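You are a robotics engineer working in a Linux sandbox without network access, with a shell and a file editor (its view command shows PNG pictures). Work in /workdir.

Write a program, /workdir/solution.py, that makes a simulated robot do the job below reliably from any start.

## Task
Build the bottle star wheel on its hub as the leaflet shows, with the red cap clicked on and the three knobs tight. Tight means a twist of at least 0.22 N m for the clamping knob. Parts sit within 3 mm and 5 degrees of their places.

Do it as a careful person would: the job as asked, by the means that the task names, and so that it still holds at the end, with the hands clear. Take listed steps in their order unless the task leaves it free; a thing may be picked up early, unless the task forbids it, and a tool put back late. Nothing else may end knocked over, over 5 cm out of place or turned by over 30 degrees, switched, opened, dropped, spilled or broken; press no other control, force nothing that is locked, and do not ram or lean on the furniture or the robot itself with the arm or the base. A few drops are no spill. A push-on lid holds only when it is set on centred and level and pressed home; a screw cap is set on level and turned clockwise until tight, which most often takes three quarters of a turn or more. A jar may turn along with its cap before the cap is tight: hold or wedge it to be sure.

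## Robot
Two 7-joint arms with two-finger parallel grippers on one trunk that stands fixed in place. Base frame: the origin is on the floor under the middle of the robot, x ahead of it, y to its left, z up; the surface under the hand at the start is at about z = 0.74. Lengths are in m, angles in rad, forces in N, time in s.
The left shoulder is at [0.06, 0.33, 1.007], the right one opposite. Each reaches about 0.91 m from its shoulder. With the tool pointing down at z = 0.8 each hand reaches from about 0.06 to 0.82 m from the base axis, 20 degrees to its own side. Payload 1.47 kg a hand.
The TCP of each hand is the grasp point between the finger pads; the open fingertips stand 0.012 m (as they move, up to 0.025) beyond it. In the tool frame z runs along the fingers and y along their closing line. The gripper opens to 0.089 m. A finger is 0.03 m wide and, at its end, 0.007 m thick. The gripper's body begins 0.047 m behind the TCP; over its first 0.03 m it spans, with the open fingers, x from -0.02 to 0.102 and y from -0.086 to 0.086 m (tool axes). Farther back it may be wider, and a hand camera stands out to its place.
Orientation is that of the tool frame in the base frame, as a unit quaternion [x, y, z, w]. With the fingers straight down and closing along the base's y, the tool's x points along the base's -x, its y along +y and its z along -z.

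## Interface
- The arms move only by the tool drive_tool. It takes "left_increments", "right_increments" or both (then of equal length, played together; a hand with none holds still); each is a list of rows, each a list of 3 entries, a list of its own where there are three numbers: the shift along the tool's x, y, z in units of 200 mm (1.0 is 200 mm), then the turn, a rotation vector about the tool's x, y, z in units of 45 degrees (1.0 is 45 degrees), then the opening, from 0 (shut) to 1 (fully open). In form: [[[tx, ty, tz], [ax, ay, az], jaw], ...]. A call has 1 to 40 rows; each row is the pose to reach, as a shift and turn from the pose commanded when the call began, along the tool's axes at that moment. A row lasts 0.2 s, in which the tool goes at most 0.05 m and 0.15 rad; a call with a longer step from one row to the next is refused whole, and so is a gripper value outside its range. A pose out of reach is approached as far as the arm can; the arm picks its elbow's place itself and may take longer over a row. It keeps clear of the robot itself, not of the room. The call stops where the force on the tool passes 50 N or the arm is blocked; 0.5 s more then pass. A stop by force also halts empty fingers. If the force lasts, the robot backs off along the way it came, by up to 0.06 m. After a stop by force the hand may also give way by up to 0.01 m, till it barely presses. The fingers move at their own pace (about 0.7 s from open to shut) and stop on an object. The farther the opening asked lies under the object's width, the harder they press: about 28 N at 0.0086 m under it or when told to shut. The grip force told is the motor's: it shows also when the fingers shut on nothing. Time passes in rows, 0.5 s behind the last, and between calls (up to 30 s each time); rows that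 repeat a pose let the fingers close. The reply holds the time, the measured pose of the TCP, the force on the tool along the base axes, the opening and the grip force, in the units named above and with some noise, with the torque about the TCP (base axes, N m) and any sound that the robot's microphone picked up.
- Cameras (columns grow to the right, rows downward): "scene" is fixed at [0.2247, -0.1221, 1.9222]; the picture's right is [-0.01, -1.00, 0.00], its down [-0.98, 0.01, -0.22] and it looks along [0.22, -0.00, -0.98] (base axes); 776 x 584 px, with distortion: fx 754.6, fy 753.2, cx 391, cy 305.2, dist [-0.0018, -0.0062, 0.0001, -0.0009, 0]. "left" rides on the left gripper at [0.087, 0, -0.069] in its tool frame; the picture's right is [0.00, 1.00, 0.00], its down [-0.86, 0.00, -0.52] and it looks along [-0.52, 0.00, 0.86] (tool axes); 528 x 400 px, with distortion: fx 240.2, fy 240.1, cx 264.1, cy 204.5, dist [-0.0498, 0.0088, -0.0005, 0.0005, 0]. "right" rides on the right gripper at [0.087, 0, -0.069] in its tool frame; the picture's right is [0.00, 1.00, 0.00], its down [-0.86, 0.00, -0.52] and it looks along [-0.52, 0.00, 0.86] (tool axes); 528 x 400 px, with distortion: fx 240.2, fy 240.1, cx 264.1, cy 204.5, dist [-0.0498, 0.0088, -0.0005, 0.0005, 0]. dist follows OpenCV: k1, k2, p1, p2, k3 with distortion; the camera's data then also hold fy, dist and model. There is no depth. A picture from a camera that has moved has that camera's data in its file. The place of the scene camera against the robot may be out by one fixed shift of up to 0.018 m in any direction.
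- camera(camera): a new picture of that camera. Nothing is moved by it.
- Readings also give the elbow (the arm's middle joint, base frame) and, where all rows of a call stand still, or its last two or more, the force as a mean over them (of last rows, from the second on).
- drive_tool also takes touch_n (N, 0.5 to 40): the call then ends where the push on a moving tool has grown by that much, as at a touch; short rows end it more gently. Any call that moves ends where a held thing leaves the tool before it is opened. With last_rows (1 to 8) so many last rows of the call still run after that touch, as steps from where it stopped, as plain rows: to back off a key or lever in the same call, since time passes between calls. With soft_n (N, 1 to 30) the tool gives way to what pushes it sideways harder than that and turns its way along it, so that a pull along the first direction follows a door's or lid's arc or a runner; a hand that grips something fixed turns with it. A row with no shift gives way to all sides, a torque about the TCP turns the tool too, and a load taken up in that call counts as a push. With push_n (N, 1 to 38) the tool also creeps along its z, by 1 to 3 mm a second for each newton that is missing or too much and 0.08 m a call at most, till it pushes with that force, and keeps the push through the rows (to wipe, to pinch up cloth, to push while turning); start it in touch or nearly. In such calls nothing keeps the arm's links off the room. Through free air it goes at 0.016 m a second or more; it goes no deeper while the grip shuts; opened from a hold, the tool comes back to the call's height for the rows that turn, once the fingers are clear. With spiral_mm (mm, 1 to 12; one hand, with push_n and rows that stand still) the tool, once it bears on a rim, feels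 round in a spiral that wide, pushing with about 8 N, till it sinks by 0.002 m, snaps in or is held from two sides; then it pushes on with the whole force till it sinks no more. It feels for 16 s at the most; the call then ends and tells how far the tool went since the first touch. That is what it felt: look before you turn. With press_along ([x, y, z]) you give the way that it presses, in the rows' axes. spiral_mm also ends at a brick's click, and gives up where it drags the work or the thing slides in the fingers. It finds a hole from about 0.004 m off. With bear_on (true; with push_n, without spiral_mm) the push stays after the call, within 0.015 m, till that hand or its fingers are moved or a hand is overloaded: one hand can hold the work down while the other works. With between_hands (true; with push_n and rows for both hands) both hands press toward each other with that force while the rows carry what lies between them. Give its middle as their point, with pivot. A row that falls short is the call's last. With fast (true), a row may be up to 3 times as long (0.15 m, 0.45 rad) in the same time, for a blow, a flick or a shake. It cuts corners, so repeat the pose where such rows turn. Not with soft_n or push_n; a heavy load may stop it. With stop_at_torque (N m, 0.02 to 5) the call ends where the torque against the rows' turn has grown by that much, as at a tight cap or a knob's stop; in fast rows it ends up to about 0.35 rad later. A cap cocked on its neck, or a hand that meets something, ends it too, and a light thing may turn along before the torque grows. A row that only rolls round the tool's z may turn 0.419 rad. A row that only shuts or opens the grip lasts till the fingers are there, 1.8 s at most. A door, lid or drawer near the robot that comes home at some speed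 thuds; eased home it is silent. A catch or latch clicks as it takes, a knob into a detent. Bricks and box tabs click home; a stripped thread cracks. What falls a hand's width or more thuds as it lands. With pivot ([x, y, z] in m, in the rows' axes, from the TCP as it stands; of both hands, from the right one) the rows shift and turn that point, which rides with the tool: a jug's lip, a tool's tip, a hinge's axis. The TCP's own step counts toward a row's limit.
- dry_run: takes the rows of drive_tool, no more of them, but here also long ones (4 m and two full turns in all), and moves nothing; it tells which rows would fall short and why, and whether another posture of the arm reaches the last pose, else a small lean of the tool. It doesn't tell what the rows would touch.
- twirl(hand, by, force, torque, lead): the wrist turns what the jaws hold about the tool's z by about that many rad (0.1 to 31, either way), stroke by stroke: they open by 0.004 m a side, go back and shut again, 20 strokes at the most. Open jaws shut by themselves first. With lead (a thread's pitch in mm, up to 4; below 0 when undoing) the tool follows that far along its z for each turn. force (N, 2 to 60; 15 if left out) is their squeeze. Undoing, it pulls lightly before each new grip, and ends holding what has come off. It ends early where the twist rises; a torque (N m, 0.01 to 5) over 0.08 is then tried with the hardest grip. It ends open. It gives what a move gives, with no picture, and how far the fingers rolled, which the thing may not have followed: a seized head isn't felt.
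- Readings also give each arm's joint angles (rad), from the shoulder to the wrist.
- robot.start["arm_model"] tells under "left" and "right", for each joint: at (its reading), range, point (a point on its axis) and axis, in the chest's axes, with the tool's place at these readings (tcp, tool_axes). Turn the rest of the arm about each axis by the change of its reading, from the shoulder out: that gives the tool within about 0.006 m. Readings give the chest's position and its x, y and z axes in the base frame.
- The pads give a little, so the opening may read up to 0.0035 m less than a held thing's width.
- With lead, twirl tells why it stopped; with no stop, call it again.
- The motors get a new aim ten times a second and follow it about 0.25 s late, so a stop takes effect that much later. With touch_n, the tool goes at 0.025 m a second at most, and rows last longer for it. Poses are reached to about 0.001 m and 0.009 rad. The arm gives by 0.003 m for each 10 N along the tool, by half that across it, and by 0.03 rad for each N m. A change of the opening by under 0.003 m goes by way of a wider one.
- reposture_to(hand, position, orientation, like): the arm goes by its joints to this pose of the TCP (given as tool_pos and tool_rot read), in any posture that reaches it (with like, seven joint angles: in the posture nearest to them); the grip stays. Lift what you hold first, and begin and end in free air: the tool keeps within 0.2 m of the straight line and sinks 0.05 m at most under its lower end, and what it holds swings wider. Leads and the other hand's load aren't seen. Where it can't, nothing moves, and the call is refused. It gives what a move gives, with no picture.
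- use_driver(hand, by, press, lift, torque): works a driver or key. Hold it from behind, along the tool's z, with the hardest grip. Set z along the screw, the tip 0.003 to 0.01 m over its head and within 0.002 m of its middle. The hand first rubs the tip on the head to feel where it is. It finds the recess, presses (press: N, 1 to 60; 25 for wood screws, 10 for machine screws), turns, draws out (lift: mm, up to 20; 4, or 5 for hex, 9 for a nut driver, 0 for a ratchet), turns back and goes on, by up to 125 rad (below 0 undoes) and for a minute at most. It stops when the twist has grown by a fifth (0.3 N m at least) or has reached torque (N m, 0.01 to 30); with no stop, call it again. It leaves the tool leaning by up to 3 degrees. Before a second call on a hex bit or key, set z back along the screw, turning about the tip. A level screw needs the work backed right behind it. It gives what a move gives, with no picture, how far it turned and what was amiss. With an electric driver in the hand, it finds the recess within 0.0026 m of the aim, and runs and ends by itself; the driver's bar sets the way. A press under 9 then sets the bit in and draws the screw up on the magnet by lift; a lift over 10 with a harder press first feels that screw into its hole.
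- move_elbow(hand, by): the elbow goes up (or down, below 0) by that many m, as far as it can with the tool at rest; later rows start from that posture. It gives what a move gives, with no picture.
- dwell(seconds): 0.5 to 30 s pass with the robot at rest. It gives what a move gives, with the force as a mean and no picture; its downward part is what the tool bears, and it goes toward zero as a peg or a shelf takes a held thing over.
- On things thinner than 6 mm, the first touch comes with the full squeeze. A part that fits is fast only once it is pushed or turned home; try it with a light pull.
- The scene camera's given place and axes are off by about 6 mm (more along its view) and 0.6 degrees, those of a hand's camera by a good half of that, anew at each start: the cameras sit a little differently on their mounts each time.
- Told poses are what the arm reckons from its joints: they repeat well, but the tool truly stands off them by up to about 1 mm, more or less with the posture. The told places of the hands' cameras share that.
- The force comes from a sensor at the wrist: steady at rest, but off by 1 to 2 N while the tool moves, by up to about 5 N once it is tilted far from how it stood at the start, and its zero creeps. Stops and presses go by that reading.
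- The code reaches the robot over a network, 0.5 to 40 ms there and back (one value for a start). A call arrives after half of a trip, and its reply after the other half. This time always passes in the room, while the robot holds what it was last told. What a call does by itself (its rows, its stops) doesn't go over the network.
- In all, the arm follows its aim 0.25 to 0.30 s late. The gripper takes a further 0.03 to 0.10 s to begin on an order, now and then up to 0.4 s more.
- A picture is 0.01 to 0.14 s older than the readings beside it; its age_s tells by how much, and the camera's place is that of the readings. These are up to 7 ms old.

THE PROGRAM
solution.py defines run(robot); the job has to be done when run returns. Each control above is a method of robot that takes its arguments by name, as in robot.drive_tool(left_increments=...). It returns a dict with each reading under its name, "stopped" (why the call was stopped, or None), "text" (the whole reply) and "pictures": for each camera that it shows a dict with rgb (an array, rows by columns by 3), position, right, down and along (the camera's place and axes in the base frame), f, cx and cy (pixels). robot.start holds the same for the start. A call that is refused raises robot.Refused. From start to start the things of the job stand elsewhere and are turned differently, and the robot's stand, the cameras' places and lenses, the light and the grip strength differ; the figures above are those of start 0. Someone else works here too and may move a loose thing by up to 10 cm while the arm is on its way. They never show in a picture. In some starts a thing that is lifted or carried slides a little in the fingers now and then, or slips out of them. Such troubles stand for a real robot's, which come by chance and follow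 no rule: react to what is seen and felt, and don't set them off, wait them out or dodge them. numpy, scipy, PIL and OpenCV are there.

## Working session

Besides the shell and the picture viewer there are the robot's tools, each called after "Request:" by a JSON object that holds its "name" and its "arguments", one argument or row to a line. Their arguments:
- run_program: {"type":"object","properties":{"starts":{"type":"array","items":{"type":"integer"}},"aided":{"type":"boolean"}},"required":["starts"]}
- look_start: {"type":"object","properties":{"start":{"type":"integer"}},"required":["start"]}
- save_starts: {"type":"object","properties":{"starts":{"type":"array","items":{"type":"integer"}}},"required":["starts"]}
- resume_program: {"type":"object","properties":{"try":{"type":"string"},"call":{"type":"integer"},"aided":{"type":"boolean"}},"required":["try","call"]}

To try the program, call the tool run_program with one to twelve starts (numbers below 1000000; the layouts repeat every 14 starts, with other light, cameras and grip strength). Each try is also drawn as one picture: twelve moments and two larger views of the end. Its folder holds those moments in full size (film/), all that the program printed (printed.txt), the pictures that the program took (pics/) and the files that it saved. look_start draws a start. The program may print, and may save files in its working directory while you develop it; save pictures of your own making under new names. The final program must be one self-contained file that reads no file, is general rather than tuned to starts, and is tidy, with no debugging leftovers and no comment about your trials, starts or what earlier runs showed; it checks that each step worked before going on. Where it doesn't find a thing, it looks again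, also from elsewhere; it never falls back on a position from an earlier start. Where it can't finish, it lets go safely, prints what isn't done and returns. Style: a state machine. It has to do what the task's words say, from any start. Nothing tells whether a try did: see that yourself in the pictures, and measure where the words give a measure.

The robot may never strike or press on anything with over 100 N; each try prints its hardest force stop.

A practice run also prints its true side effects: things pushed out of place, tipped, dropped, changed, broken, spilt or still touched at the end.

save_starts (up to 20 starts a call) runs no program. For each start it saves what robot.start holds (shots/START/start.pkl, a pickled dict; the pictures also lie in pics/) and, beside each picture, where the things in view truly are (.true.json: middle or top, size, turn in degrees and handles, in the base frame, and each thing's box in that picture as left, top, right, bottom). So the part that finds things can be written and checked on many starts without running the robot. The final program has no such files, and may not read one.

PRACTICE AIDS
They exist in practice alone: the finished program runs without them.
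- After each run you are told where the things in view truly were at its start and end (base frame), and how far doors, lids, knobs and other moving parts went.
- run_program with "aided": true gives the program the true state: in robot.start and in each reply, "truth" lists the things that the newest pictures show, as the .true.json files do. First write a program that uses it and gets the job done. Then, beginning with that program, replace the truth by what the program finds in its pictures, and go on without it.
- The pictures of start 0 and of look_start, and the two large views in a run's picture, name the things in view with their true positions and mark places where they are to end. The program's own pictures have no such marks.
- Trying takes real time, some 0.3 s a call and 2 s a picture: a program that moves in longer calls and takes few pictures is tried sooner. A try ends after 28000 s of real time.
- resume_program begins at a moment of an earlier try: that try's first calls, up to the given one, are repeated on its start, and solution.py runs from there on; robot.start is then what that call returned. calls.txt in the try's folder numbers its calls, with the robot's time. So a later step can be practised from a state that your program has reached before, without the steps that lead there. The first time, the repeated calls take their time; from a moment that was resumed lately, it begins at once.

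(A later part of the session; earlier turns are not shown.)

```bash
cd /workdir; cat dev/src/20_vision.py
```

```text
# ---------------------------------------------------------------- pictures

CAMERA = frame((0.0868, 0, -0.0691), np.array([(0, 1, 0), (-0.8559, 0, -0.5171), (-0.5171, 0, 0.8559)]).T)
CHROMA = 2.0      # weight of a step in colour against a step in brightness
HUES = {"green": (-0.91, -0.42), "orange": (0.76, -0.65), "blue": (-0.55, 0.84),
        "red": (0.95, -0.31), "brass": (0.45, -0.89), "wood": (0.60, -0.80)}
PAINTS = ("unseen", "red", "orange", "brass", "wood", "green", "blue", "slate", "bright", "dark", "grey")


def fingertip(opening):
    """How far the fingertips stand beyond the TCP."""
    return np.sqrt(0.055 ** 2 - (opening / 2 - 0.009) ** 2) - 0.030


def gripper_boxes(opening):
    """The hand as boxes along the tool's axes: rows of middle and half size, fingers first."""
    tip, inner = fingertip(opening), opening / 2
    boxes = []
    for side in (1, -1):
        for width, y0, y1, z0, z1 in ((0.0155, 0, 0.007, -0.011, 0), (0.016, 0, 0.014, -0.046, -0.011),
                                      (0.014, 0.002, 0.024, -0.058, -0.044), (0.009, 0, 0.038, -0.070, -0.054),
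                                      (0.009, 0, 0.048, -0.095, -0.064)):
            boxes.append((0, side * (inner + (y0 + y1) / 2), tip + (z0 + z1) / 2, width, (y1 - y0) / 2, (z1 - z0) / 2))
    boxes += [(0, 0, -0.061, 0.026, 0.052, 0.015), (0, 0, -0.13, 0.038, 0.054, 0.055),
              (0, 0, -0.24, 0.05, 0.05, 0.06), (-0.045, 0, -0.098, 0.012, 0.02, 0.02),
              (0.088, 0, -0.079, 0.02, 0.02, 0.021), (0.055, 0, -0.105, 0.02, 0.008, 0.02)]
    return np.array(boxes)


class View:
    """One picture of a hand camera, with the pose that the tool had."""

    def __init__(self, picture, hand, opening, mounts, offset=0):
        self.hand, self.opening, self.mounts = hand, opening, mounts
        axes = np.array([picture["right"], picture["down"], picture["along"]]).T
        self.tool = frame(np.add(picture["position"], offset), Rotation.from_matrix(axes).as_matrix()) @ inverse(CAMERA)
        self.focal = np.array([picture["f"], picture.get("fy", picture["f"])])
        self.centre = np.array([picture["cx"], picture["cy"]])
        self.lens = np.asarray(picture.get("dist", np.zeros(5)), float)
        self.rgb = np.ascontiguousarray(picture["rgb"])
        self.size = np.array(self.rgb.shape[1::-1])
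        tones = cv2.cvtColor(self.rgb, cv2.COLOR_RGB2YCrCb).astype(np.float32)
        tones[..., 1:] = (tones[..., 1:] - 128) * CHROMA
        self.tones = cv2.GaussianBlur(tones, (0, 0), 0.7)
        self.clear = self._clear_of_hand()

    @property
    def camera(self):
        return self.tool @ self.mounts[self.hand]

    def _pixels(self, local):
        depth = np.maximum(local[..., 2], 1e-3)
        x, y = np.clip(local[..., 0] / depth, -2, 2), np.clip(local[..., 1] / depth, -2, 2)
        k1, k2, p1, p2, k3 = self.lens
        r2 = x * x + y * y
        gain = 1 + r2 * (k1 + r2 * (k2 + r2 * k3))
        bent = np.stack([x * gain + 2 * p1 * x * y + p2 * (r2 + 2 * x * x),
                         y * gain + p1 * (r2 + 2 * y * y) + 2 * p2 * x * y], -1)
        return bent * self.focal + self.centre

    def project(self, points):
        return self._pixels(apply(inverse(self.camera), points))

    def rays(self, pixels):
        matrix = np.array([(self.focal[0], 0, self.centre[0]), (0, self.focal[1], self.centre[1]), (0, 0, 1)])
        flat = cv2.undistortPoints(np.asarray(pixels, float).reshape(-1, 1, 2), matrix, self.lens)[:, 0]
        return np.c_[flat, np.ones(len(flat))] @ self.camera[:3, :3].T

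    def at_height(self, pixels, height):
        rays, eye = self.rays(pixels), self.camera[:3, 3]
        return eye + rays * (height - eye[2]) / np.minimum(rays[:, 2:], -1e-3)

    def _clear_of_hand(self):
        clear = np.ones(self.size[::-1], np.uint8)
        signs = np.array([(x, y, z) for x in (-1, 1) for y in (-1, 1) for z in (-1, 1)])
        for box in gripper_boxes(self.opening)[:11]:
            corners = apply(inverse(self.mounts[self.hand]), box[:3] + signs * (box[3:] + 1 * MM))
            hull = cv2.convexHull(self._pixels(corners).astype(np.int32))
            cv2.fillConvexPoly(clear, hull, 0)
        clear[[0, -1]] = 0
        clear[:, [0, -1]] = 0
        return cv2.erode(clear, np.ones((5, 5), np.uint8))

    def sample(self, image, pixels, how=cv2.INTER_LINEAR):
        flat = pixels.reshape(-1, 2).astype(np.float32)
        rows = np.zeros((-(-len(flat) // 1024) * 1024 or 1024, 2), np.float32)
        rows[:len(flat)] = flat
        values = cv2.remap(image, rows.reshape(-1, 1024, 2), None, how, borderMode=cv2.BORDER_REPLICATE)
        return values.reshape(-1, *image.shape[2:])[:len(flat)].reshape(*pixels.shape[:-1], *image.shape[2:])

    def sees(self, pixels):
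        return self.sample(self.clear, pixels, cv2.INTER_NEAREST) > 0

    @cached_property
    def paints(self):
        """Each pixel's number in PAINTS, with the grey of the table as the white balance."""
        rgb = cv2.GaussianBlur(self.rgb.astype(np.float32), (0, 0), 0.8)
        some = rgb[self.clear > 0][::7]
        top = some.max(1)
        grey = some[(top - some.min(1) < 0.25 * top) & (top > 30) & (top < 150)]
        balance = np.median(grey, 0) if len(grey) > 100 else np.float32(85)
        hue, depth, value = cv2.split(cv2.cvtColor(rgb / balance, cv2.COLOR_RGB2HSV))
        vivid = (depth > 0.25) & (depth * value > 0.15)
        tests = [self.clear == 0, vivid & ((hue < 13) | (hue > 330)),
                 vivid & (hue < np.minimum(22 + 20 * depth, 36)) & (depth > 0.45),
                 vivid & (hue > 43) & (hue < 75) & (depth > 0.5), vivid & (hue < 75), vivid & (hue < 180),
                 vivid & (depth > 0.42), (hue > 190) & (hue < 250) & (depth > 0.14) & (depth * value > 0.09),
                 value > 1.45, value < 0.58]
        return np.select(tests, range(len(tests)), len(tests)).astype(np.uint8)

    def painted(self, *names):
        return np.isin(self.paints, [PAINTS.index(name) for name in names])

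    def _steps(self):
        """How clear a step runs through each pixel, in each of eight directions."""
        level = np.sqrt((cv2.blur(self.tones[..., 0], (7, 7)) + 10) / 100)
        right, down = (cv2.Sobel(self.tones, -1, *order, scale=0.125) for order in ((1, 0), (0, 1)))
        across = [np.linalg.norm(np.float32(np.cos(a)) * right + np.float32(np.sin(a)) * down, axis=2) / level
                  for a in np.arange(8) * np.pi / 8]
        inner = cv2.erode(self.clear, np.ones((3, 3), np.uint8))
        return [np.clip((across[k] - 0.7 * across[k - 4] - 1.5) / 6, 0, 1) * inner for k in range(8)]

    @cached_property
    def edges(self):
        """How clear a step runs through each pixel, in per cent."""
        return np.uint8(100 * np.max(self._steps(), 0))

    @cached_property
    def guides(self):
        """The steps in per cent, widened and set against the clutter round them, for a coarse search."""
        wide = (cv2.GaussianBlur(cv2.dilate(step, np.ones((3, 3))), (0, 0), 1) for step in self._steps())
        return np.array([np.int8(100 * step - 70 * cv2.blur(step, (17, 17))) for step in wide])


# ---------------------------------------------------------------- fitting a model to edges

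def hidden_by(things, points, eye):
    """Which points are hidden from the eye by any of the things."""
    hidden = np.zeros(len(points), bool)
    if not len(points):
        return hidden
    target = points.mean(0)
    spread = np.linalg.norm(points - target, axis=1).max()
    for thing in things:
        offset, ray = thing.middle - target, eye - target
        share = np.clip(offset @ ray / (ray @ ray), 0, 1)
        if np.linalg.norm(offset - share * ray) < thing.shape.reach + spread:
            back = inverse(thing.pose)
            hidden |= thing.shape.hides(apply(back, points), apply(back, eye))
    return hidden


class Outline:
    """The edges of a shape that show in a view, and the steps in the picture near each."""

    def __init__(self, shape, pose, view, others=(), reach=0):
        self.view, self.shape = view, shape
        eye = apply(inverse(pose), view.camera[:3, 3])
        rows = shape.edges
        sight = unit(eye - rows[:, :3])
        first, second = (rows[:, 6:9] * sight).sum(1), (rows[:, 9:12] * sight).sum(1)
        rim = first * second < 0
        showing = rim | ((rows[:, 12] > 0) & (np.minimum(first, second) > 0.12))
        rows, rim, sight = rows[showing], rim[showing], sight[showing]
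        outward = unit(rows[:, 6:9] + rows[:, 9:12])
        showing = ~shape.hides(rows[:, :3] + 0.1 * MM * outward, eye)
        points = apply(pose, rows[:, :3])
        pixels = view.project(points)
        along = view.project(apply(pose, rows[:, :3] + MM * rows[:, 3:6])) - pixels
        across = view.project(apply(pose, rows[:, :3] + MM * outward)) - pixels
        scale = view.focal[0] * MM / np.linalg.norm(eye)
        showing &= view.sees(pixels) & (np.linalg.norm(along, axis=1) > 0.25 * scale)
        showing[showing] = ~hidden_by(others, points[showing], view.camera[:3, 3])
        along = unit(along[showing])
        normals = np.c_[along[:, 1], -along[:, 0]]
        self.normals = normals * np.where((normals * across[showing]).sum(1) < 0, -1, 1)[:, None]
        self.points, self.pixels = rows[showing, :3], pixels[showing]
        if reach:
            side = unit(np.cross(rows[showing, 3:6], sight[showing]))
            side *= np.sign((side * outward[showing]).sum(1))[:, None]
            beyond = self.points + side * 2.0 * MM / scale - 0.3 * sight[showing] * np.linalg.norm(eye)
            self.border = rim[showing] & ~shape.hides(beyond, eye)
            self._find_steps(along, shape.colour, reach)

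    def _find_steps(self, along, colour, reach):
        """The three best steps across each edge: their offsets in pixels and their strengths."""
        offsets = np.arange(-reach - 1.5, reach + 1.6, 0.5)
        line = self.pixels[:, None] + offsets[:, None] * self.normals[:, None]
        tones = sum(self.view.sample(self.view.tones, line + k * along[:, None]) for k in (-1, 0, 1)) / 3
        change = (tones[:, 2:] - tones[:, :-2])
        level = np.sqrt((tones[..., 0].mean(1, keepdims=True) + 10) / 100)
        strength = np.linalg.norm(change, axis=2) / level
        if colour:
            fading = -(change[..., 1:] @ np.array(HUES[colour])) / level
            leaving = strength * np.clip(fading / 2.5, 0, 1)
            strength = np.where(self.border[:, None], leaving, strength)
        strength *= self.view.sees(line[:, 1:-1])
        left, middle, right = strength[:, :-2], strength[:, 1:-1], strength[:, 2:]
        peaks = np.where((middle > left) & (middle >= right), middle, 0)
        best = np.argsort(-peaks, axis=1)[:, :3]
        left, middle, right, self.strengths = (np.take_along_axis(a, best, 1) for a in (left, middle, right, peaks))
        self.offsets = offsets[2:-2][best] + 0.25 * (left - right) / np.minimum(left - 2 * middle + right, -1e-6)

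    def match(self, pose, width):
        """Residual in pixels and weight of each edge point at this pose."""
        moved = ((self.view.project(apply(pose, self.points)) - self.pixels) * self.normals).sum(1)
        residuals = self.offsets - moved[:, None]
        quality = np.clip((self.strengths - 2.0) / 8.0, 0, 1) * (1 + 0.3 * np.clip(self.strengths / 40, 0, 1)) / 1.3
        weights = quality / (1 + (residuals / width) ** 2) ** 2
        best = weights.argmax(1)[:, None]
        return np.take_along_axis(residuals, best, 1)[:, 0], np.take_along_axis(weights, best, 1)[:, 0]

    def slopes(self, pose):
        """Pixels across each edge per metre that its point moves."""
        camera = self.view.camera
        local = apply(inverse(camera) @ pose, self.points)
        depth = local[:, 2:]
        flat = np.c_[self.normals, -(self.normals * local[:, :2] / depth).sum(1)]
        return flat * self.view.focal[0] / depth @ camera[:3, :3].T

    def equations(self, pose, width):
        """Normal equations for the twist of the shape, allowing for the arm's error and a blurred size."""
        residuals, weights = self.match(pose, width)
        slopes = self.slopes(pose)
        jacobian = np.c_[slopes, np.cross(self.points @ pose[:3, :3].T, slopes)]
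        weights = weights / (1 + weights.sum() / 150) / 0.4 ** 2
        matrix = jacobian.T @ (jacobian * weights[:, None])
        depth = np.r_[apply(pose, self.shape.middle) - self.view.camera[:3, 3], 0, 0, 0] * 0.3 * MM / self.shape.reach
        spread = np.diag(np.array([0.15 * MM] * 3 + [0.001] * 3) ** 2) + np.outer(depth, depth)
        soften = np.linalg.inv(np.eye(6) + matrix @ spread)
        return soften @ matrix, soften @ jacobian.T @ (residuals * weights)


def doubt(shift, tilt, spin=None, height=None):
    """How firmly a fit is tied to its first pose, from spreads in mm and degrees."""
    spreads = [shift * MM, shift * MM, (height or shift) * MM, tilt * DEG, tilt * DEG, (spin or tilt) * DEG]
    return np.diag(1 / np.array(spreads) ** 2)


def fit(shape, pose, views, others=(), prior=None, reaches=(6, 3, 2)):
    """Refines a pose on the edges in the views; gives the pose and the share of edges found."""
    start = pose
    prior = doubt(15, 20) if prior is None else prior
    for reach in reaches:
        outlines = [Outline(shape, pose, view, others, reach) for view in views]
        outlines = [o for o in outlines if len(o.points) > 5]
        for width in (reach, reach * 0.6, reach * 0.4, reach * 0.4):
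            matrix, vector = prior.copy(), prior @ twist_to(pose, start)
            for outline in outlines:
                part = outline.equations(pose, width)
                matrix, vector = matrix + part[0], vector + part[1]
            pose = nudged(pose, np.linalg.solve(matrix, vector))
    return pose, agreement(outlines, pose)


def agreement(outlines, pose):
    weights = [o.match(pose, 1.5)[1] for o in outlines]
    return sum(w.sum() for w in weights) / (sum(len(w) for w in weights) + 10)


def calibrate(shape, pose, views, others=()):
    """Finds how the cameras really sit on the hands from views of one thing at rest."""
    mounts = views[0].mounts
    hands = sorted({view.hand for view in views})
    size = 6 + 6 * len(hands)
    for reach in (9, 6, 3, 2, 2):
        outlines = [Outline(shape, pose, view, others, reach) for view in views]
        for width in (reach, reach * 0.6, reach * 0.4):
            matrix, vector = np.zeros((size, size)), np.zeros(size)
            matrix[:6, :6] = doubt(20, 20)
            for outline in outlines:
                view, k = outline.view, 6 + 6 * hands.index(outline.view.hand)
                axes, arm = view.tool[:3, :3], pose[:3, 3] - view.camera[:3, 3]
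                link = np.zeros((6, size))
                link[:, :6] = np.eye(6)
                link[:3, k:k + 3] = link[3:, k + 3:k + 6] = -axes
                link[:3, k + 3:k + 6] = np.cross(arm, axes.T).T
                part = outline.equations(pose, width)
                matrix, vector = matrix + link.T @ part[0] @ link, vector + link.T @ part[1]
            for k, hand in zip(range(6, size, 6), hands):
                matrix[k:k + 6, k:k + 6] += doubt(3, 0.4)
                vector[k:k + 6] += doubt(3, 0.4) @ twist_to(mounts[hand], CAMERA)
            step = np.linalg.solve(matrix, vector)
            pose = nudged(pose, step[:6])
            for k, hand in zip(range(6, size, 6), hands):
                mounts[hand] = nudged(mounts[hand], step[k:k + 6])
    return pose, agreement(outlines, pose)
```

```bash
cd /workdir; cat dev/src/25_finder.py
```

```text
# ---------------------------------------------------------------- the table as a map

TABLE_Z = 0.74
AREA = np.array([(0.12, -0.95), (0.92, 0.80)])
OWN_PAINTS = {HUB: ("bright", "slate"), RAIL: ("wood", "brass"), TRAY: ("wood", "brass"), RISER: ("wood", "brass"),
              PLATE: ("orange",), DISC: ("blue", "slate"), PAD: ("green",), CAP: ("red",),
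              WASHER: ("brass", "bright", "wood"), SPACER: ("bright", "dark", "grey", "wood", "orange"),
              KNOB: ("dark", "grey", "bright")}
TELLTALES = {SPACER: ("bright", (0.05, 0.2, 0.82, 0.92)), KNOB: ("dark", (0.02, 0.07, 1, 2))}
FIXTURES = (HUB, RAIL, TRAY, RISER)
SURE, LIKELY = 0.42, 0.3      # merits from which a thing counts as found, and as worth a closer look


def cells(points, size):
    """The row and column in a map of the area for each point."""
    last = np.rint((AREA[1] - AREA[0]) / size).astype(int) - 1
    index = np.clip(np.rint((points[..., :2] - AREA[0]) / size).astype(int), 0, last)
    return index[..., 0], index[..., 1]


def centres(size):
    rows, columns = np.rint((AREA[1] - AREA[0]) / size).astype(int)
    return AREA[0] + size * np.stack(np.mgrid[:rows, :columns], -1)


def round_brush(radius):
    return cv2.getStructuringElement(cv2.MORPH_ELLIPSE, (2 * radius + 1, 2 * radius + 1))


def relief(things):
    """The height of the things over the table, in cells of a millimetre."""
    heights = np.zeros(np.rint((AREA[1] - AREA[0]) / MM).astype(int), np.float32)
    for thing in things:
        points = apply(thing.pose, thing.shape.dense)
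        np.maximum.at(heights, cells(points, MM), (points[:, 2] - TABLE_Z).astype(np.float32))
    return heights


def silhouette(thing, view, first=0):
    mask = np.zeros(view.size[::-1], np.uint8)
    if (thing.middle - view.camera[:3, 3]) @ view.camera[:3, 2] > 0.02:
        for prism in thing.shape.prisms[first:]:
            loop = prism.loops[0]
            ends = [view.project(apply(thing.pose, np.c_[loop, np.full(len(loop), z)])).astype(np.int32)
                    for z in (prism.z0, prism.z1)]
            for polygon in ends + list(np.stack([*ends, *np.roll(ends[::-1], 1, 1)], 1)):
                cv2.fillPoly(mask, [polygon], 1)
    return mask


# ---------------------------------------------------------------- finding things

def attitudes(shape, standing):
    """The ways in which a shape may stand, or else lie, lean or stand on its head."""
    def turns(fold):
        return np.arange(0, 360 / fold, 15) if fold else [0]

    lying = {PAD: [(tilt, roll) for tilt in (65, 90, 115) for roll in (0, 90, 180, 270)],
             KNOB: [(70, 0), (90, 0), (150, 0)], CAP: [(25, 0), (90, 0)], SPACER: [(90, 0)], WASHER: []}[shape]
    if standing:
        ways = [(yaw, 0, 0) for yaw in turns(shape.fold)]
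    else:
        ways = [(yaw, tilt, roll) for tilt, roll in lying for yaw in turns(2 if shape is SPACER else 1)]
        ways += [(yaw, 180, 0) for yaw in turns(shape.fold) if shape not in (SPACER, WASHER)]
    return [(upright(0, yaw * DEG) @ about("y", tilt * DEG) @ about("z", roll * DEG))[:3, :3] for yaw, tilt, roll in ways]


def share_of(paints, shape, pose, views, others):
    """How much of a shape shows in these paints."""
    right = total = 0
    points = apply(pose, shape.skin[::max(1, len(shape.skin) // 150)])
    points += 0.1 * (points.mean(0) - points)
    for view in views:
        pixels = view.project(points)
        seen = view.sees(pixels) & ~hidden_by(others, points, view.camera[:3, 3])
        right += np.isin(view.sample(view.paints, pixels[seen], cv2.INTER_NEAREST), list(map(PAINTS.index, paints))).sum()
        total += seen.sum()
    return right / max(total, 1)


def merit(shape, pose, views, others):
    """How well the views bear out a pose: the share of edges found, less any wrong colour."""
    outlines = [Outline(shape, pose, view, others, 2) for view in views]
    colour = min(1, 0.25 + share_of(OWN_PAINTS[shape], shape, pose, views, others))
    return agreement([o for o in outlines if len(o.points)], pose) * colour


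def credit(shape, pose, views, others):
    """A factor on the merit of a colourless part: a spacer glints in places, and a knob has dark sides."""
    if shape not in TELLTALES:
        return 1
    paint, bounds = TELLTALES[shape]
    return np.interp(share_of([paint], shape, pose, views, others), bounds, (0.6, 1, 1, 0.6))


def best_views(views, point, others, count):
    """The views that show the point largest and unhidden."""
    def rank(view):
        pixel = view.project(point[None])
        ring = pixel + 12 * circle(1, sides=4)
        shown = view.sees(np.vstack([pixel, ring])).mean() - 0.5 * hidden_by(others, point[None], view.camera[:3, 3])[0]
        return shown / np.linalg.norm(view.camera[:3, 3] - point)

    ranks = np.array([rank(view) for view in views])
    return [views[k] for k in np.argsort(-ranks)[:count] if ranks[k] > 0]


def search(shape, spot, floors, views, ways, span):
    """Tries each attitude at all places round the spot; gives the poses, the best first."""
    steps = np.arange(-span, span + 1, 2) * MM
    shifts = np.stack(np.meshgrid(steps, steps, np.array(floors) - floors[0]), -1).reshape(-1, 3)
    own = [view.painted(*OWN_PAINTS[shape]) * 1.0 - view.painted("grey") for view in views]
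    found = []
    for axes in ways:
        pose = shape.resting(axes, spot, floors[0])
        middle = apply(pose, shape.middle)
        inside = apply(pose, shape.skin[::max(1, len(shape.skin) // 40)])
        scores, weight = np.zeros(len(shifts)), 10
        for view, paint in zip(views, own):
            outline = Outline(shape, pose, view)
            stride = max(1, len(outline.pixels) // 80)
            moved = view.project(middle + shifts) - view.project(middle)

            def near(pixels):
                index = np.clip(np.rint(pixels + moved[:, None]).astype(int), 0, view.size - 1)
                return index[..., 1], index[..., 0]

            if len(outline.pixels):
                way = np.rint(np.arctan2(*outline.normals[::stride].T[::-1]) * 8 / np.pi).astype(int) % 8
                score = view.guides[(way, *near(outline.pixels[::stride]))].mean(1) / 100
                if shape.colour:
                    score += 0.4 * paint[near(view.project(inside))].mean(1)
                scores += len(outline.pixels) * score
                weight += len(outline.pixels)
        found.append((scores.max() / weight, shifted(pose, shifts[scores.argmax()])))
    return [pose for _, pose in sorted(found, key=lambda entry: -entry[0])]


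def squared(shape, pose):
    """The nearest pose in which the shape stands square, either way up, or lies level."""
    angle = wrapped(lean(pose), np.pi / 2)
    axes = turned(unit(np.cross(pose[:3, 2], UP)) * angle) @ pose[:3, :3]
    return frame(apply(pose, shape.middle) - axes @ shape.middle, axes)


def refine(shape, pose, views, others, reaches=(4, 2)):
    """Fits a pose, square to the table unless a lean fits clearly better; gives it and its merit."""
    prior = doubt(5, 0.02, 10, 1 if shape is HUB else 0.1) if shape in FIXTURES else doubt(5, 10)
    pose = fit(shape, pose, views, others, prior, reaches)[0]
    found = [(pose, merit(shape, pose, views, others))]
    if shape not in FIXTURES and abs(wrapped(lean(pose), np.pi / 2)) < min(12 * DEG, 2.5 * MM / shape.reach):
        pose = fit(shape, squared(shape, pose), views, others, doubt(3, 0.05, 5), (2,))[0]
        found.append((pose, merit(shape, pose, views, others) + 0.02))
    return max(found, key=lambda entry: entry[1])


def lookalikes(shape, pose):
    """Other poses in which a pad or a knob that does not stand would look much the same."""
    if shape is KNOB:
        return [pose @ about("z", angle * DEG) for angle in (20, 40)]
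    ends = [frame((0, 0, height)) @ about("x", np.pi) for height in (0.040, 0.056, 0.072)]
    ends += [frame((0, 0, height)) for height in (-0.016, 0, 0.016)]
    return [pose @ end @ about("z", angle) for end in ends for angle in (0, np.pi)] if shape is PAD else []


def possible(shape, pose, others):
    """Whether a thing can be there: not inside the table or another thing, nor round another thing."""
    def inside(one, other):
        inner = one.middle + 0.8 * (one.skin - one.middle)
        return np.mean(other.shape.distance(apply(inverse(other.pose), inner)) < 0) > 0.2

    thing = Thing(shape, pose)
    near = [other for other in others if np.linalg.norm(other.middle - thing.middle) < other.shape.reach + shape.reach]
    return thing.skin[:, 2].min() > TABLE_Z - 7 * MM and not any(inside(thing, other) or inside(other, thing) for other in near)


class Finder:
    """Looks for things in a set of views, leaving aside what the known things explain; hints are guesses to try."""

    CELL = 3 * MM

    def __init__(self, views, known, hints=()):
        self.views, self.known, self.hints = views, [], hints
        self.grid = centres(self.CELL)
        self.layers, self.unsure = {}, []
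        self.covered, self.plain, self.taken = ([np.zeros(view.size[::-1], bool) for view in views] for _ in range(3))
        for thing in known:
            self.explain(thing)

    def explain(self, thing):
        """Marks the pixels that the thing takes up, those in which it shows, and their surroundings."""
        self.known.append(thing)
        for view, covered, plain, taken in zip(self.views, self.covered, self.plain, self.taken):
            mask = silhouette(thing, view)
            taken |= cv2.erode(mask, round_brush(2)) * bool(thing.shape.colour) > 0
            mask = cv2.dilate(mask, round_brush(3)) > 0
            own = view.painted(*OWN_PAINTS[thing.shape]) | (thing.shape.radius < 0.03)
            if thing.shape is HUB:
                own = view.painted("slate") | (cv2.dilate(silhouette(thing, view, 1), round_brush(2)) > 0)
            covered |= mask & own
            plain |= mask & (cv2.dilate(own.astype(np.uint8), round_brush(3)) > 0)

    @cached_property
    def decks(self):
        """The height of the broad raised tops on which a part may have come to lie."""
        heights = relief([thing for thing in self.known if thing.shape in (HUB, PLATE, DISC)])[cells(self.grid, MM)]
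        for change in (cv2.MORPH_CLOSE, cv2.MORPH_OPEN):
            heights = cv2.morphologyEx(heights, change, round_brush(7 if change == cv2.MORPH_OPEN else 4))
        return heights * (heights > 0.02)

    def from_above(self, images, level, raised=False):
        """The mean of what the views show at each cell, at this height over the table or the decks."""
        if (level, raised) not in self.layers:
            self.layers = dict(list(self.layers.items())[-2:])
            points = np.dstack([self.grid, np.full(self.grid.shape[:2], TABLE_Z + level * MM + (self.decks if raised else 0))])
            maps = [np.int16(np.rint(view.project(points))) for view in self.views]
            seen = sum(cv2.remap(view.clear, m, None, cv2.INTER_NEAREST) for view, m in zip(self.views, maps))
            self.layers[level, raised] = maps, seen
        maps, seen = self.layers[level, raised]
        total = sum(cv2.remap((image * view.clear).astype(np.float32), m, None, cv2.INTER_NEAREST)
                    for image, view, m in zip(images, self.views, maps))
        return total / (seen + 0.5)

    def coloured(self, shape):
        return [view.painted(*OWN_PAINTS[shape]) & ~covered for view, covered in zip(self.views, self.covered)]

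    def large(self, shape):
        """The best match for a large thing, as its pose and its merit."""
        level = {PLATE: 28, RISER: 17}.get(shape, 8)
        paint = self.from_above(self.coloured(shape), level)
        bare = self.from_above([view.painted("grey") for view in self.views], level)
        reach = int(shape.radius / self.CELL) + 8
        offsets = self.CELL * np.stack(np.mgrid[-reach:reach + 1, -reach:reach + 1], -1)
        fold = {HUB: 4, RAIL: 2}.get(shape, shape.fold)
        scores, yaws, found = np.full(paint.shape, -9.0), np.zeros(paint.shape), [(None, 0)]
        found += [refine(shape, hint.pose, best_views(self.views, hint.middle, [], 4), self.known, (8, 4, 2))
                  for hint in self.hints if hint.shape is shape]
        for yaw in np.arange(0, 2 * np.pi / fold, min(10 * DEG, 0.008 / shape.radius)) if fold else [0]:
            gap = shape.prisms[0].flat_distance(spun(offsets, -yaw))
            inside, band = ((mask / mask.sum()).astype(np.float32) for mask in (gap < 0, (gap > 0) & (gap < 0.018)))
            score = cv2.filter2D(paint - bare, -1, inside) - cv2.filter2D(paint - 0.5 * bare, -1, band)
            scores, yaws = np.maximum(scores, score), np.where(score > scores, yaw, yaws)
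        for _ in range(3):
            cell = np.unravel_index(scores.argmax(), scores.shape)
            spot = self.grid[cell]
            views = best_views(self.views, np.r_[spot, TABLE_Z + level * MM], [], 9 if shape is RAIL else 4)
            turns = np.arange(fold) * 2 * np.pi / fold if shape.fold == 1 else [0]
            found += [refine(shape, upright((*spot, TABLE_Z + floor), yaws[cell] + turn), views, self.known, (12, 8, 4, 2))
                      for floor in ((0, 18 * MM) if shape is PLATE else (0,)) for turn in turns]
            found = [entry for entry in found if entry[1] == 0 or possible(shape, entry[0], self.known)]
            if max(entry[1] for entry in found) > 0.45:
                break
            scores[np.linalg.norm(self.grid - spot, axis=2) < shape.radius] = -9
        return max(found, key=lambda entry: entry[1])

    def unexplained(self):
        """Where the views show small edges or colours that no known thing accounts for."""
        images = []
        for view, covered, plain, taken in zip(self.views, self.covered, self.plain, self.taken):
            strange = ~view.painted("grey", "unseen") & ~plain
            wide = cv2.morphologyEx(strange.astype(np.uint8), cv2.MORPH_CLOSE, round_brush(3))
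            wide = cv2.dilate(cv2.morphologyEx(wide, cv2.MORPH_OPEN, round_brush(24)), round_brush(5))
            marks = ((view.edges > 50) | taken) & ~plain | view.painted("bright", "brass") & ~covered
            images.append(cv2.dilate((marks & (wide == 0)).astype(np.uint8), round_brush(2)))
        return images

    def evidence(self, shapes):
        """Where the views agree that one of these small things is on the table."""
        images = self.coloured(shapes[0]) if shapes[0] in (PAD, CAP) else self.unexplained()
        bars = [cv2.line(np.zeros((33, 33), np.uint8), end, (32 - end[0], 32 - end[1]), 1)
                for end in np.rint(16 + circle(16, sides=24)[:12]).astype(int).tolist()]
        layers = [cv2.GaussianBlur(self.from_above(images, level, True), (0, 0), 2.2) for level in (10, 22, 36)]
        return np.max([layer - 0.8 * np.max([cv2.morphologyEx(layer, cv2.MORPH_OPEN, bar) for bar in bars], 0)
                       for layer in layers], 0)

    def ground(self, hub):
        """Masks of the cells: the open table top, and the leaflet that stands behind the hub."""
        bare = self.from_above([view.painted("grey") | plain for view, plain in zip(self.views, self.plain)], 0)
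        other = self.from_above([~view.painted("grey") & ~plain for view, plain in zip(self.views, self.plain)], 0)
        edges = self.from_above([cv2.dilate(np.uint8((view.edges > 30) & ~plain), round_brush(3))
                                 for view, plain in zip(self.views, self.plain)], 0)
        patches = ndimage.label(cv2.morphologyEx(np.uint8(bare > other + 1.5 * edges), cv2.MORPH_OPEN, round_brush(4)))[0]
        patches = patches == np.bincount(patches[patches > 0]).argmax()
        top = np.zeros(bare.shape, np.uint8)
        cv2.fillConvexPoly(top, cv2.convexHull(cv2.findNonZero(np.uint8(patches))), 1)
        behind = (self.grid[..., 0] > hub[0] + 0.12) & (np.abs(self.grid[..., 1] - hub[1]) < 0.45)
        wall = cv2.morphologyEx(np.uint8((other > 3 * bare) & behind), cv2.MORPH_CLOSE, round_brush(2))
        wall = cv2.morphologyEx(wall, cv2.MORPH_OPEN, np.ones((13, 13)))
        return top > cv2.dilate(np.maximum.accumulate(wall), np.ones((15, 15))), wall > 0

    def small(self, shapes, spot):
        """The best match near the spot among these shapes, as a loose thing, or None."""
        near = [thing for thing in self.known if thing.shape.radius > 0.03
                and np.linalg.norm(thing.middle[:2] - spot) < thing.shape.reach + 0.02]
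        heights = relief(near)[cells(spot + np.vstack([circle(r * MM, sides=8) for r in (4, 8, 13)]), MM)]
        floors = TABLE_Z + np.unique(np.round(np.percentile(heights, [0, 40, 85]) / (4 * MM))) * 4 * MM
        on_peg = any(np.linalg.norm(peg - spot) < 0.012 for peg in self.pegs())
        views = best_views(self.views, np.r_[spot, floors[-1] + 0.02], self.known, 5)
        found = []

        def consider(shape, poses, highest=None):
            for pose in poses:
                pose, score = refine(shape, pose, views, self.known)
                if highest:
                    score *= credit(shape, pose, views, self.known) * (apply(pose, shape.skin)[:, 2].min() < highest)
                if score and possible(shape, pose, self.known):
                    found.append(Thing(shape, pose, True, score * (1 if len(views) > 1 else 0.8)))
            found.sort(key=lambda thing: -thing.merit)

        for hint in self.hints if views else ():
            if hint.shape in shapes and np.linalg.norm(hint.middle[:2] - spot) < hint.shape.reach:
                consider(hint.shape, [hint.pose])
        for standing in (True, False) if views else ():
            for shape in shapes:
                resting = [TABLE_Z + 18 * MM] if shape is WASHER and on_peg else floors
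                poses = search(shape, spot, resting, views, attitudes(shape, standing), 18 if shape is PAD else 12)
                count = {PAD: 4 if standing else 12, KNOB: 2 if standing else 5}.get(shape, 2)
                consider(shape, poses[:count], resting[-1] + 6 * MM)
            if shapes[0].colour and found and found[0].merit > 0.66:
                break
        if found and found[0].merit > 0.25 and lean(found[0].pose) > 12 * DEG:
            consider(found[0].shape, lookalikes(found[0].shape, found[0].pose), floors[-1] + 6 * MM)
        return found[0] if found else None

    def pegs(self):
        return [apply(thing.pose, np.r_[peg, 0] * MM)[:2] for thing in self.known if thing.shape is RAIL for peg in PEGS]

    def spots(self, shapes, where):
        """Where to look and for which of these shapes, the likeliest places first."""
        yield from ((hint.middle[:2], [hint.shape]) for hint in self.hints if hint.shape in shapes)
        if shapes == (WASHER,):
            yield from ((peg, [WASHER]) for peg in sorted(self.pegs(), key=lambda peg: np.linalg.norm(peg - np.mean(self.pegs(), 0))))
            return
        allowed, count, misses = where.copy(), None, 0
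        while misses < 40:
            if count != len(self.known):
                evidence, count = self.evidence(shapes), len(self.known)
            if (evidence * allowed).max() < 0.1:
                return
            spot = self.grid.reshape(-1, 2)[(evidence * allowed).argmax()]
            allowed[np.linalg.norm(self.grid - spot, axis=2) < 0.016] = False
            yield spot, shapes
            misses += count == len(self.known)

    def gather(self, missing, where):
        """Finds as many of the missing small shapes as it can, on the cells of this mask."""
        missing, things = list(missing), []

        def take(thing):
            things.append(thing)
            missing.remove(thing.shape)
            self.explain(thing)

        for kinds in ((PAD,), (CAP,), (WASHER,), (SPACER, KNOB, WASHER)):
            doubtful = []
            for spot, shapes in self.spots(kinds, where) if set(kinds) & set(missing) else ():
                wanted = [shape for shape in shapes if shape in missing]
                thing = self.small(wanted, spot) if wanted and where[cells(spot, self.CELL)] else None
                if thing and where[cells(thing.middle, self.CELL)]:
                    if thing.merit > SURE:
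                        take(thing)
                    elif kinds != (WASHER,):
                        doubtful.append((thing, spot))
                if not set(kinds) & set(missing):
                    break
            for thing, spot in sorted(doubtful, key=lambda entry: -entry[0].merit):
                if thing.merit > LIKELY and thing.shape in missing and possible(thing.shape, thing.pose, self.known):
                    take(thing)
                elif set(kinds) & set(missing):
                    self.unsure.append(spot)
        return things
```

```bash
cd /workdir; cat dev/src/30_arm.py
```

```text
# ---------------------------------------------------------------- the arms

FULL_OPEN = 0.0889
LIMIT_MARGIN = 0.08                                   # rad that each joint keeps off its ends
SPARE = np.array([0.1, 0.1, 0.1, 0, 0.1, 0.1, 0.25])  # what a plan keeps in hand besides, as the posture drifts
HAND_BALLS = np.array([(0, 0, 0, 0.025), (0, 0, -0.247, 0.05), (0.089, 0, -0.08, 0), (0, 0.06, -0.08, 0), (0, -0.06, -0.08, 0)])
OWN_BASE, OTHER_BASE = 0.105, 0.17                    # how far these balls keep off the axes of the arms' bases


class Arm:
    """One arm: its kinematics, its latest readings and its moves."""

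    def __init__(self, rig, hand):
        self.rig, self.hand = rig, hand
        start = rig.robot.start
        model = start["arm_model"][hand]
        chest = frame(start["chest position"], np.array(start["chest axes"]).T)
        self.zero = np.array(model["at"])
        self.limits = np.array(model["range"]) + [LIMIT_MARGIN, -LIMIT_MARGIN]
        self.limits[[3, 5], 0] = 0.42, 0.2     # the elbow and the wrist stay bent
        self.limits[4] = -1.9, 1.9
        self.pivots = apply(chest, model["point"])
        self.axes = unit(model["axis"]) @ chest[:3, :3].T
        axes = Rotation.from_matrix(np.array(model["tool_axes"]).T).as_matrix()
        self.tool_at_zero = chest @ frame(model["tcp"], axes)
        self.shoulder = self.pivots[0]
        self.side = 1 if hand == "left" else -1
        self.jaw = 1.0
        self.offset = np.zeros(3)     # from where the arm reckons its tool to be to where it is
        self.aim = self.pose

    def reading(self, name):
        return np.array(self.rig.readings[f"{self.hand}_{name}"])

    @property
    def pose(self):
        return frame(self.reading("tool_pos") + self.offset, Rotation.from_quat(self.reading("tool_rot")).as_matrix())

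    @property
    def joints(self):
        return self.reading("joint angles")

    @property
    def opening(self):
        return float(self.reading("opening"))

    def forward(self, joints):
        """The tool's pose, and a point on and the direction of each joint's axis."""
        turn, shift, pivots, axes = np.eye(3), np.zeros(3), [], []
        for pivot, axis, angle in zip(self.pivots, self.axes, joints - self.zero):
            pivots.append(turn @ pivot + shift)
            axes.append(turn @ axis)
            turn = turn @ turned(axis * angle)
            shift = pivots[-1] - turn @ pivot
        return frame(shift, turn) @ self.tool_at_zero, np.array(pivots), np.array(axes)

    def _step(self, joints, goal, pull=0.0):
        """One damped least-squares step toward the goal; pull raises the elbow."""
        pose, pivots, axes = self.forward(joints)
        jacobian = np.vstack([np.cross(axes, pose[:3, 3] - pivots).T, 0.3 * axes.T])
        error = twist_to(pose, goal) * [1, 1, 1, 0.3, 0.3, 0.3]
        wish = np.zeros(7)
        wish[2] = -pull * joints[2]
        solved = np.linalg.solve(jacobian @ jacobian.T + 1e-4 * np.eye(6), error - jacobian @ wish)
        step = wish + jacobian.T @ solved
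        return joints + step / max(1, np.abs(step).max() / 0.5), np.linalg.norm(error)

    def _excess(self, joints, pose, spare):
        """How far a posture goes beyond the joints' limits, or the hand into the room round a base."""
        balls = apply(pose, HAND_BALLS[:, :3])[:, :2]
        gaps = [np.linalg.norm(balls - arm.shoulder[:2], axis=1) - HAND_BALLS[:, 3] - (OWN_BASE if arm is self else OTHER_BASE)
                for arm in self.rig.arms]
        return np.maximum(np.r_[self.limits[:, 0] + spare - joints, joints + spare - self.limits[:, 1], -5 * np.min(gaps)], 0)

    def posture(self, goal):
        """Joint angles that reach the goal with the elbow up, or None."""
        wrist = goal[:3, 3] - 0.247 * goal[:3, 2] - self.shoulder
        if np.linalg.norm(wrist) > 0.72:
            return None
        joints = np.array([np.arctan2(wrist[1], wrist[0]) * self.axes[0, 2], 0.2, 0, 1.8, 0, 1.4, 0])
        pose, _, axes = self.forward(joints)
        level = turned(np.cross(goal[:3, 2], pose[:3, 2])) @ goal[:3, 0]
        joints[6] = np.arctan2(np.cross(pose[:3, 0], level) @ axes[6], pose[:3, 0] @ level)
        for count in range(40):
            joints, error = self._step(joints, goal, 0.7 if count < 20 else 0)
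            if error < 2e-4 and (abs(joints[2]) < 0.1 or count >= 20):
                joints[6] = wrapped(joints[6])
                return None if self._excess(joints, goal, SPARE).any() else joints
        return None

    def follow(self, joints, path, spare=SPARE):
        """The joint angles along a path of poses, or None if the arm cannot keep to it."""
        trail, allowed = [], self._excess(joints, self.forward(joints)[0], spare)
        allowed += 0.05 * (allowed > 0)
        for goal in path:
            before = joints
            for _ in range(3):
                joints, error = self._step(joints, goal)
            if error > 0.003 or np.abs(joints - before).max() > 0.6 or (self._excess(joints, goal, spare) > allowed).any():
                return None
            trail.append(joints)
        return trail

    def eased(self, pose, straight=True):
        """The nearest pose in the middle of the arm's reach; if straight, with the fingers straight down."""
        out = pose[:2, 3] - self.shoulder[:2]
        spot = self.shoulder[:2] + unit(out) * np.clip(np.linalg.norm(out), 0.33, 0.48)
        swing = unit(np.cross(UP, pose[:3, 2])) * (np.pi - lean(pose)) * straight
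        return frame((*spot, pose[2, 3]), turned(swing) @ pose[:3, :3])

    def _play(self, poses, **options):
        steps = [inverse(self.aim) @ pose for pose in poses]
        rows = [[(s[:3, 3] / 0.2).tolist(), (turn_of(s[:3, :3]) / (45 * DEG)).tolist(), self.jaw] for s in steps]
        return self.rig.call("drive_tool", **{f"{self.hand}_increments": rows}, **options)

    def drive(self, path, jaw=None, **options):
        """Runs through the poses; gives the reason if the robot stopped or fell short on the way."""
        if jaw is not None:
            self.jaw = float(np.clip(jaw / FULL_OPEN, 0, 1))
        for first in range(0, len(path), 40):
            chunk = path[first:first + 40]
            stopped = self._play(chunk, **options)
            miss = twist_to(chunk[-1], self.pose)
            size = np.linalg.norm(miss[:3]) + 0.1 * np.linalg.norm(miss[3:])
            self.aim = self.pose if stopped or size > 0.005 else nudged(chunk[-1], 0.25 * miss)
            if size > 0.005 and not stopped: DEV.note("   MISS", miss * 1e3, self.joints, self.rig.readings["text"][:200].replace("\n", "|"))  #dev
            if stopped or size > 0.015:
                return stopped or "it fell short"
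        return None

    def push(self, newtons, rows, **options):
        """Pushes along the tool with this force, and then eases off."""
        stopped = self._play([self.aim] * rows, push_n=newtons, **options)
        DEV.feel("   pushed", self, stopped)  #dev
        self._play([self.aim] * 3, push_n=1)
        self.aim = self.pose

    def slide(self, goal, step=0.02, turn=0.1, rest=0, **options):
        return self.drive(line(self.aim, goal, step, turn) + [goal] * rest, **options)

    def settle(self, goal, within=0.3 * MM):
        """The joints move in small steps, so aim again until the tool stands where it should."""
        for _ in range(5):
            self.slide(goal, 0.01, 0.05, rest=1)
            miss = twist_to(self.pose, goal)
            if np.linalg.norm(miss[:2]) < within and np.linalg.norm(miss[3:]) < 0.007:
                break
            self.aim = nudged(self.aim, -0.3 * miss)

    def set_jaws(self, opening):
        self.drive([self.aim], jaw=opening)

    def look(self):
        return self.rig.look(self)


def line(start, goal, step, turn, spins=0):
    """Poses on the straight way to the goal, with so many extra full turns about the vertical."""
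    change = Rotation.from_matrix(goal[:3, :3] @ start[:3, :3].T).as_quat()
    yaw = wrapped(2 * np.arctan2(change[2], change[3]))
    swing = turn_of(turned(-yaw * UP) @ goal[:3, :3] @ start[:3, :3].T)
    yaw += 2 * np.pi * spins
    shift = goal[:3, 3] - start[:3, 3]
    count = int(np.ceil(max(np.linalg.norm(shift) / step, np.hypot(yaw, np.linalg.norm(swing)) / turn, 1)))
    return [frame(start[:3, 3] + share * shift, turned(share * yaw * UP) @ turned(share * swing) @ start[:3, :3])
            for share in np.arange(1, count + 1) / count]


class Rig:
    """The robot: its calls, its latest readings, its arms and their cameras."""

    def __init__(self, robot):
        self.robot = robot
        self.readings = robot.start
        self.mounts = {hand: CAMERA for hand in HANDS}
        self.arms = [Arm(self, hand) for hand in HANDS]
        self.heard = ""

    def call(self, control, **arguments):
        try:
            self.readings = getattr(self.robot, control)(**arguments)
        except self.robot.Refused as refusal:
            raise Trouble(f"{control} was refused: {refusal}") from None
        self.heard += str(self.readings.get("heard", ""))
        DEV.called(self, control)  #dev
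        return self.readings["stopped"]

    def look(self, arm):
        picture = self.robot.camera(camera=arm.hand)["pictures"][arm.hand]
        DEV.called(self, "camera", arm)  #dev
        return View(picture, arm.hand, arm.opening, self.mounts, arm.offset)
```

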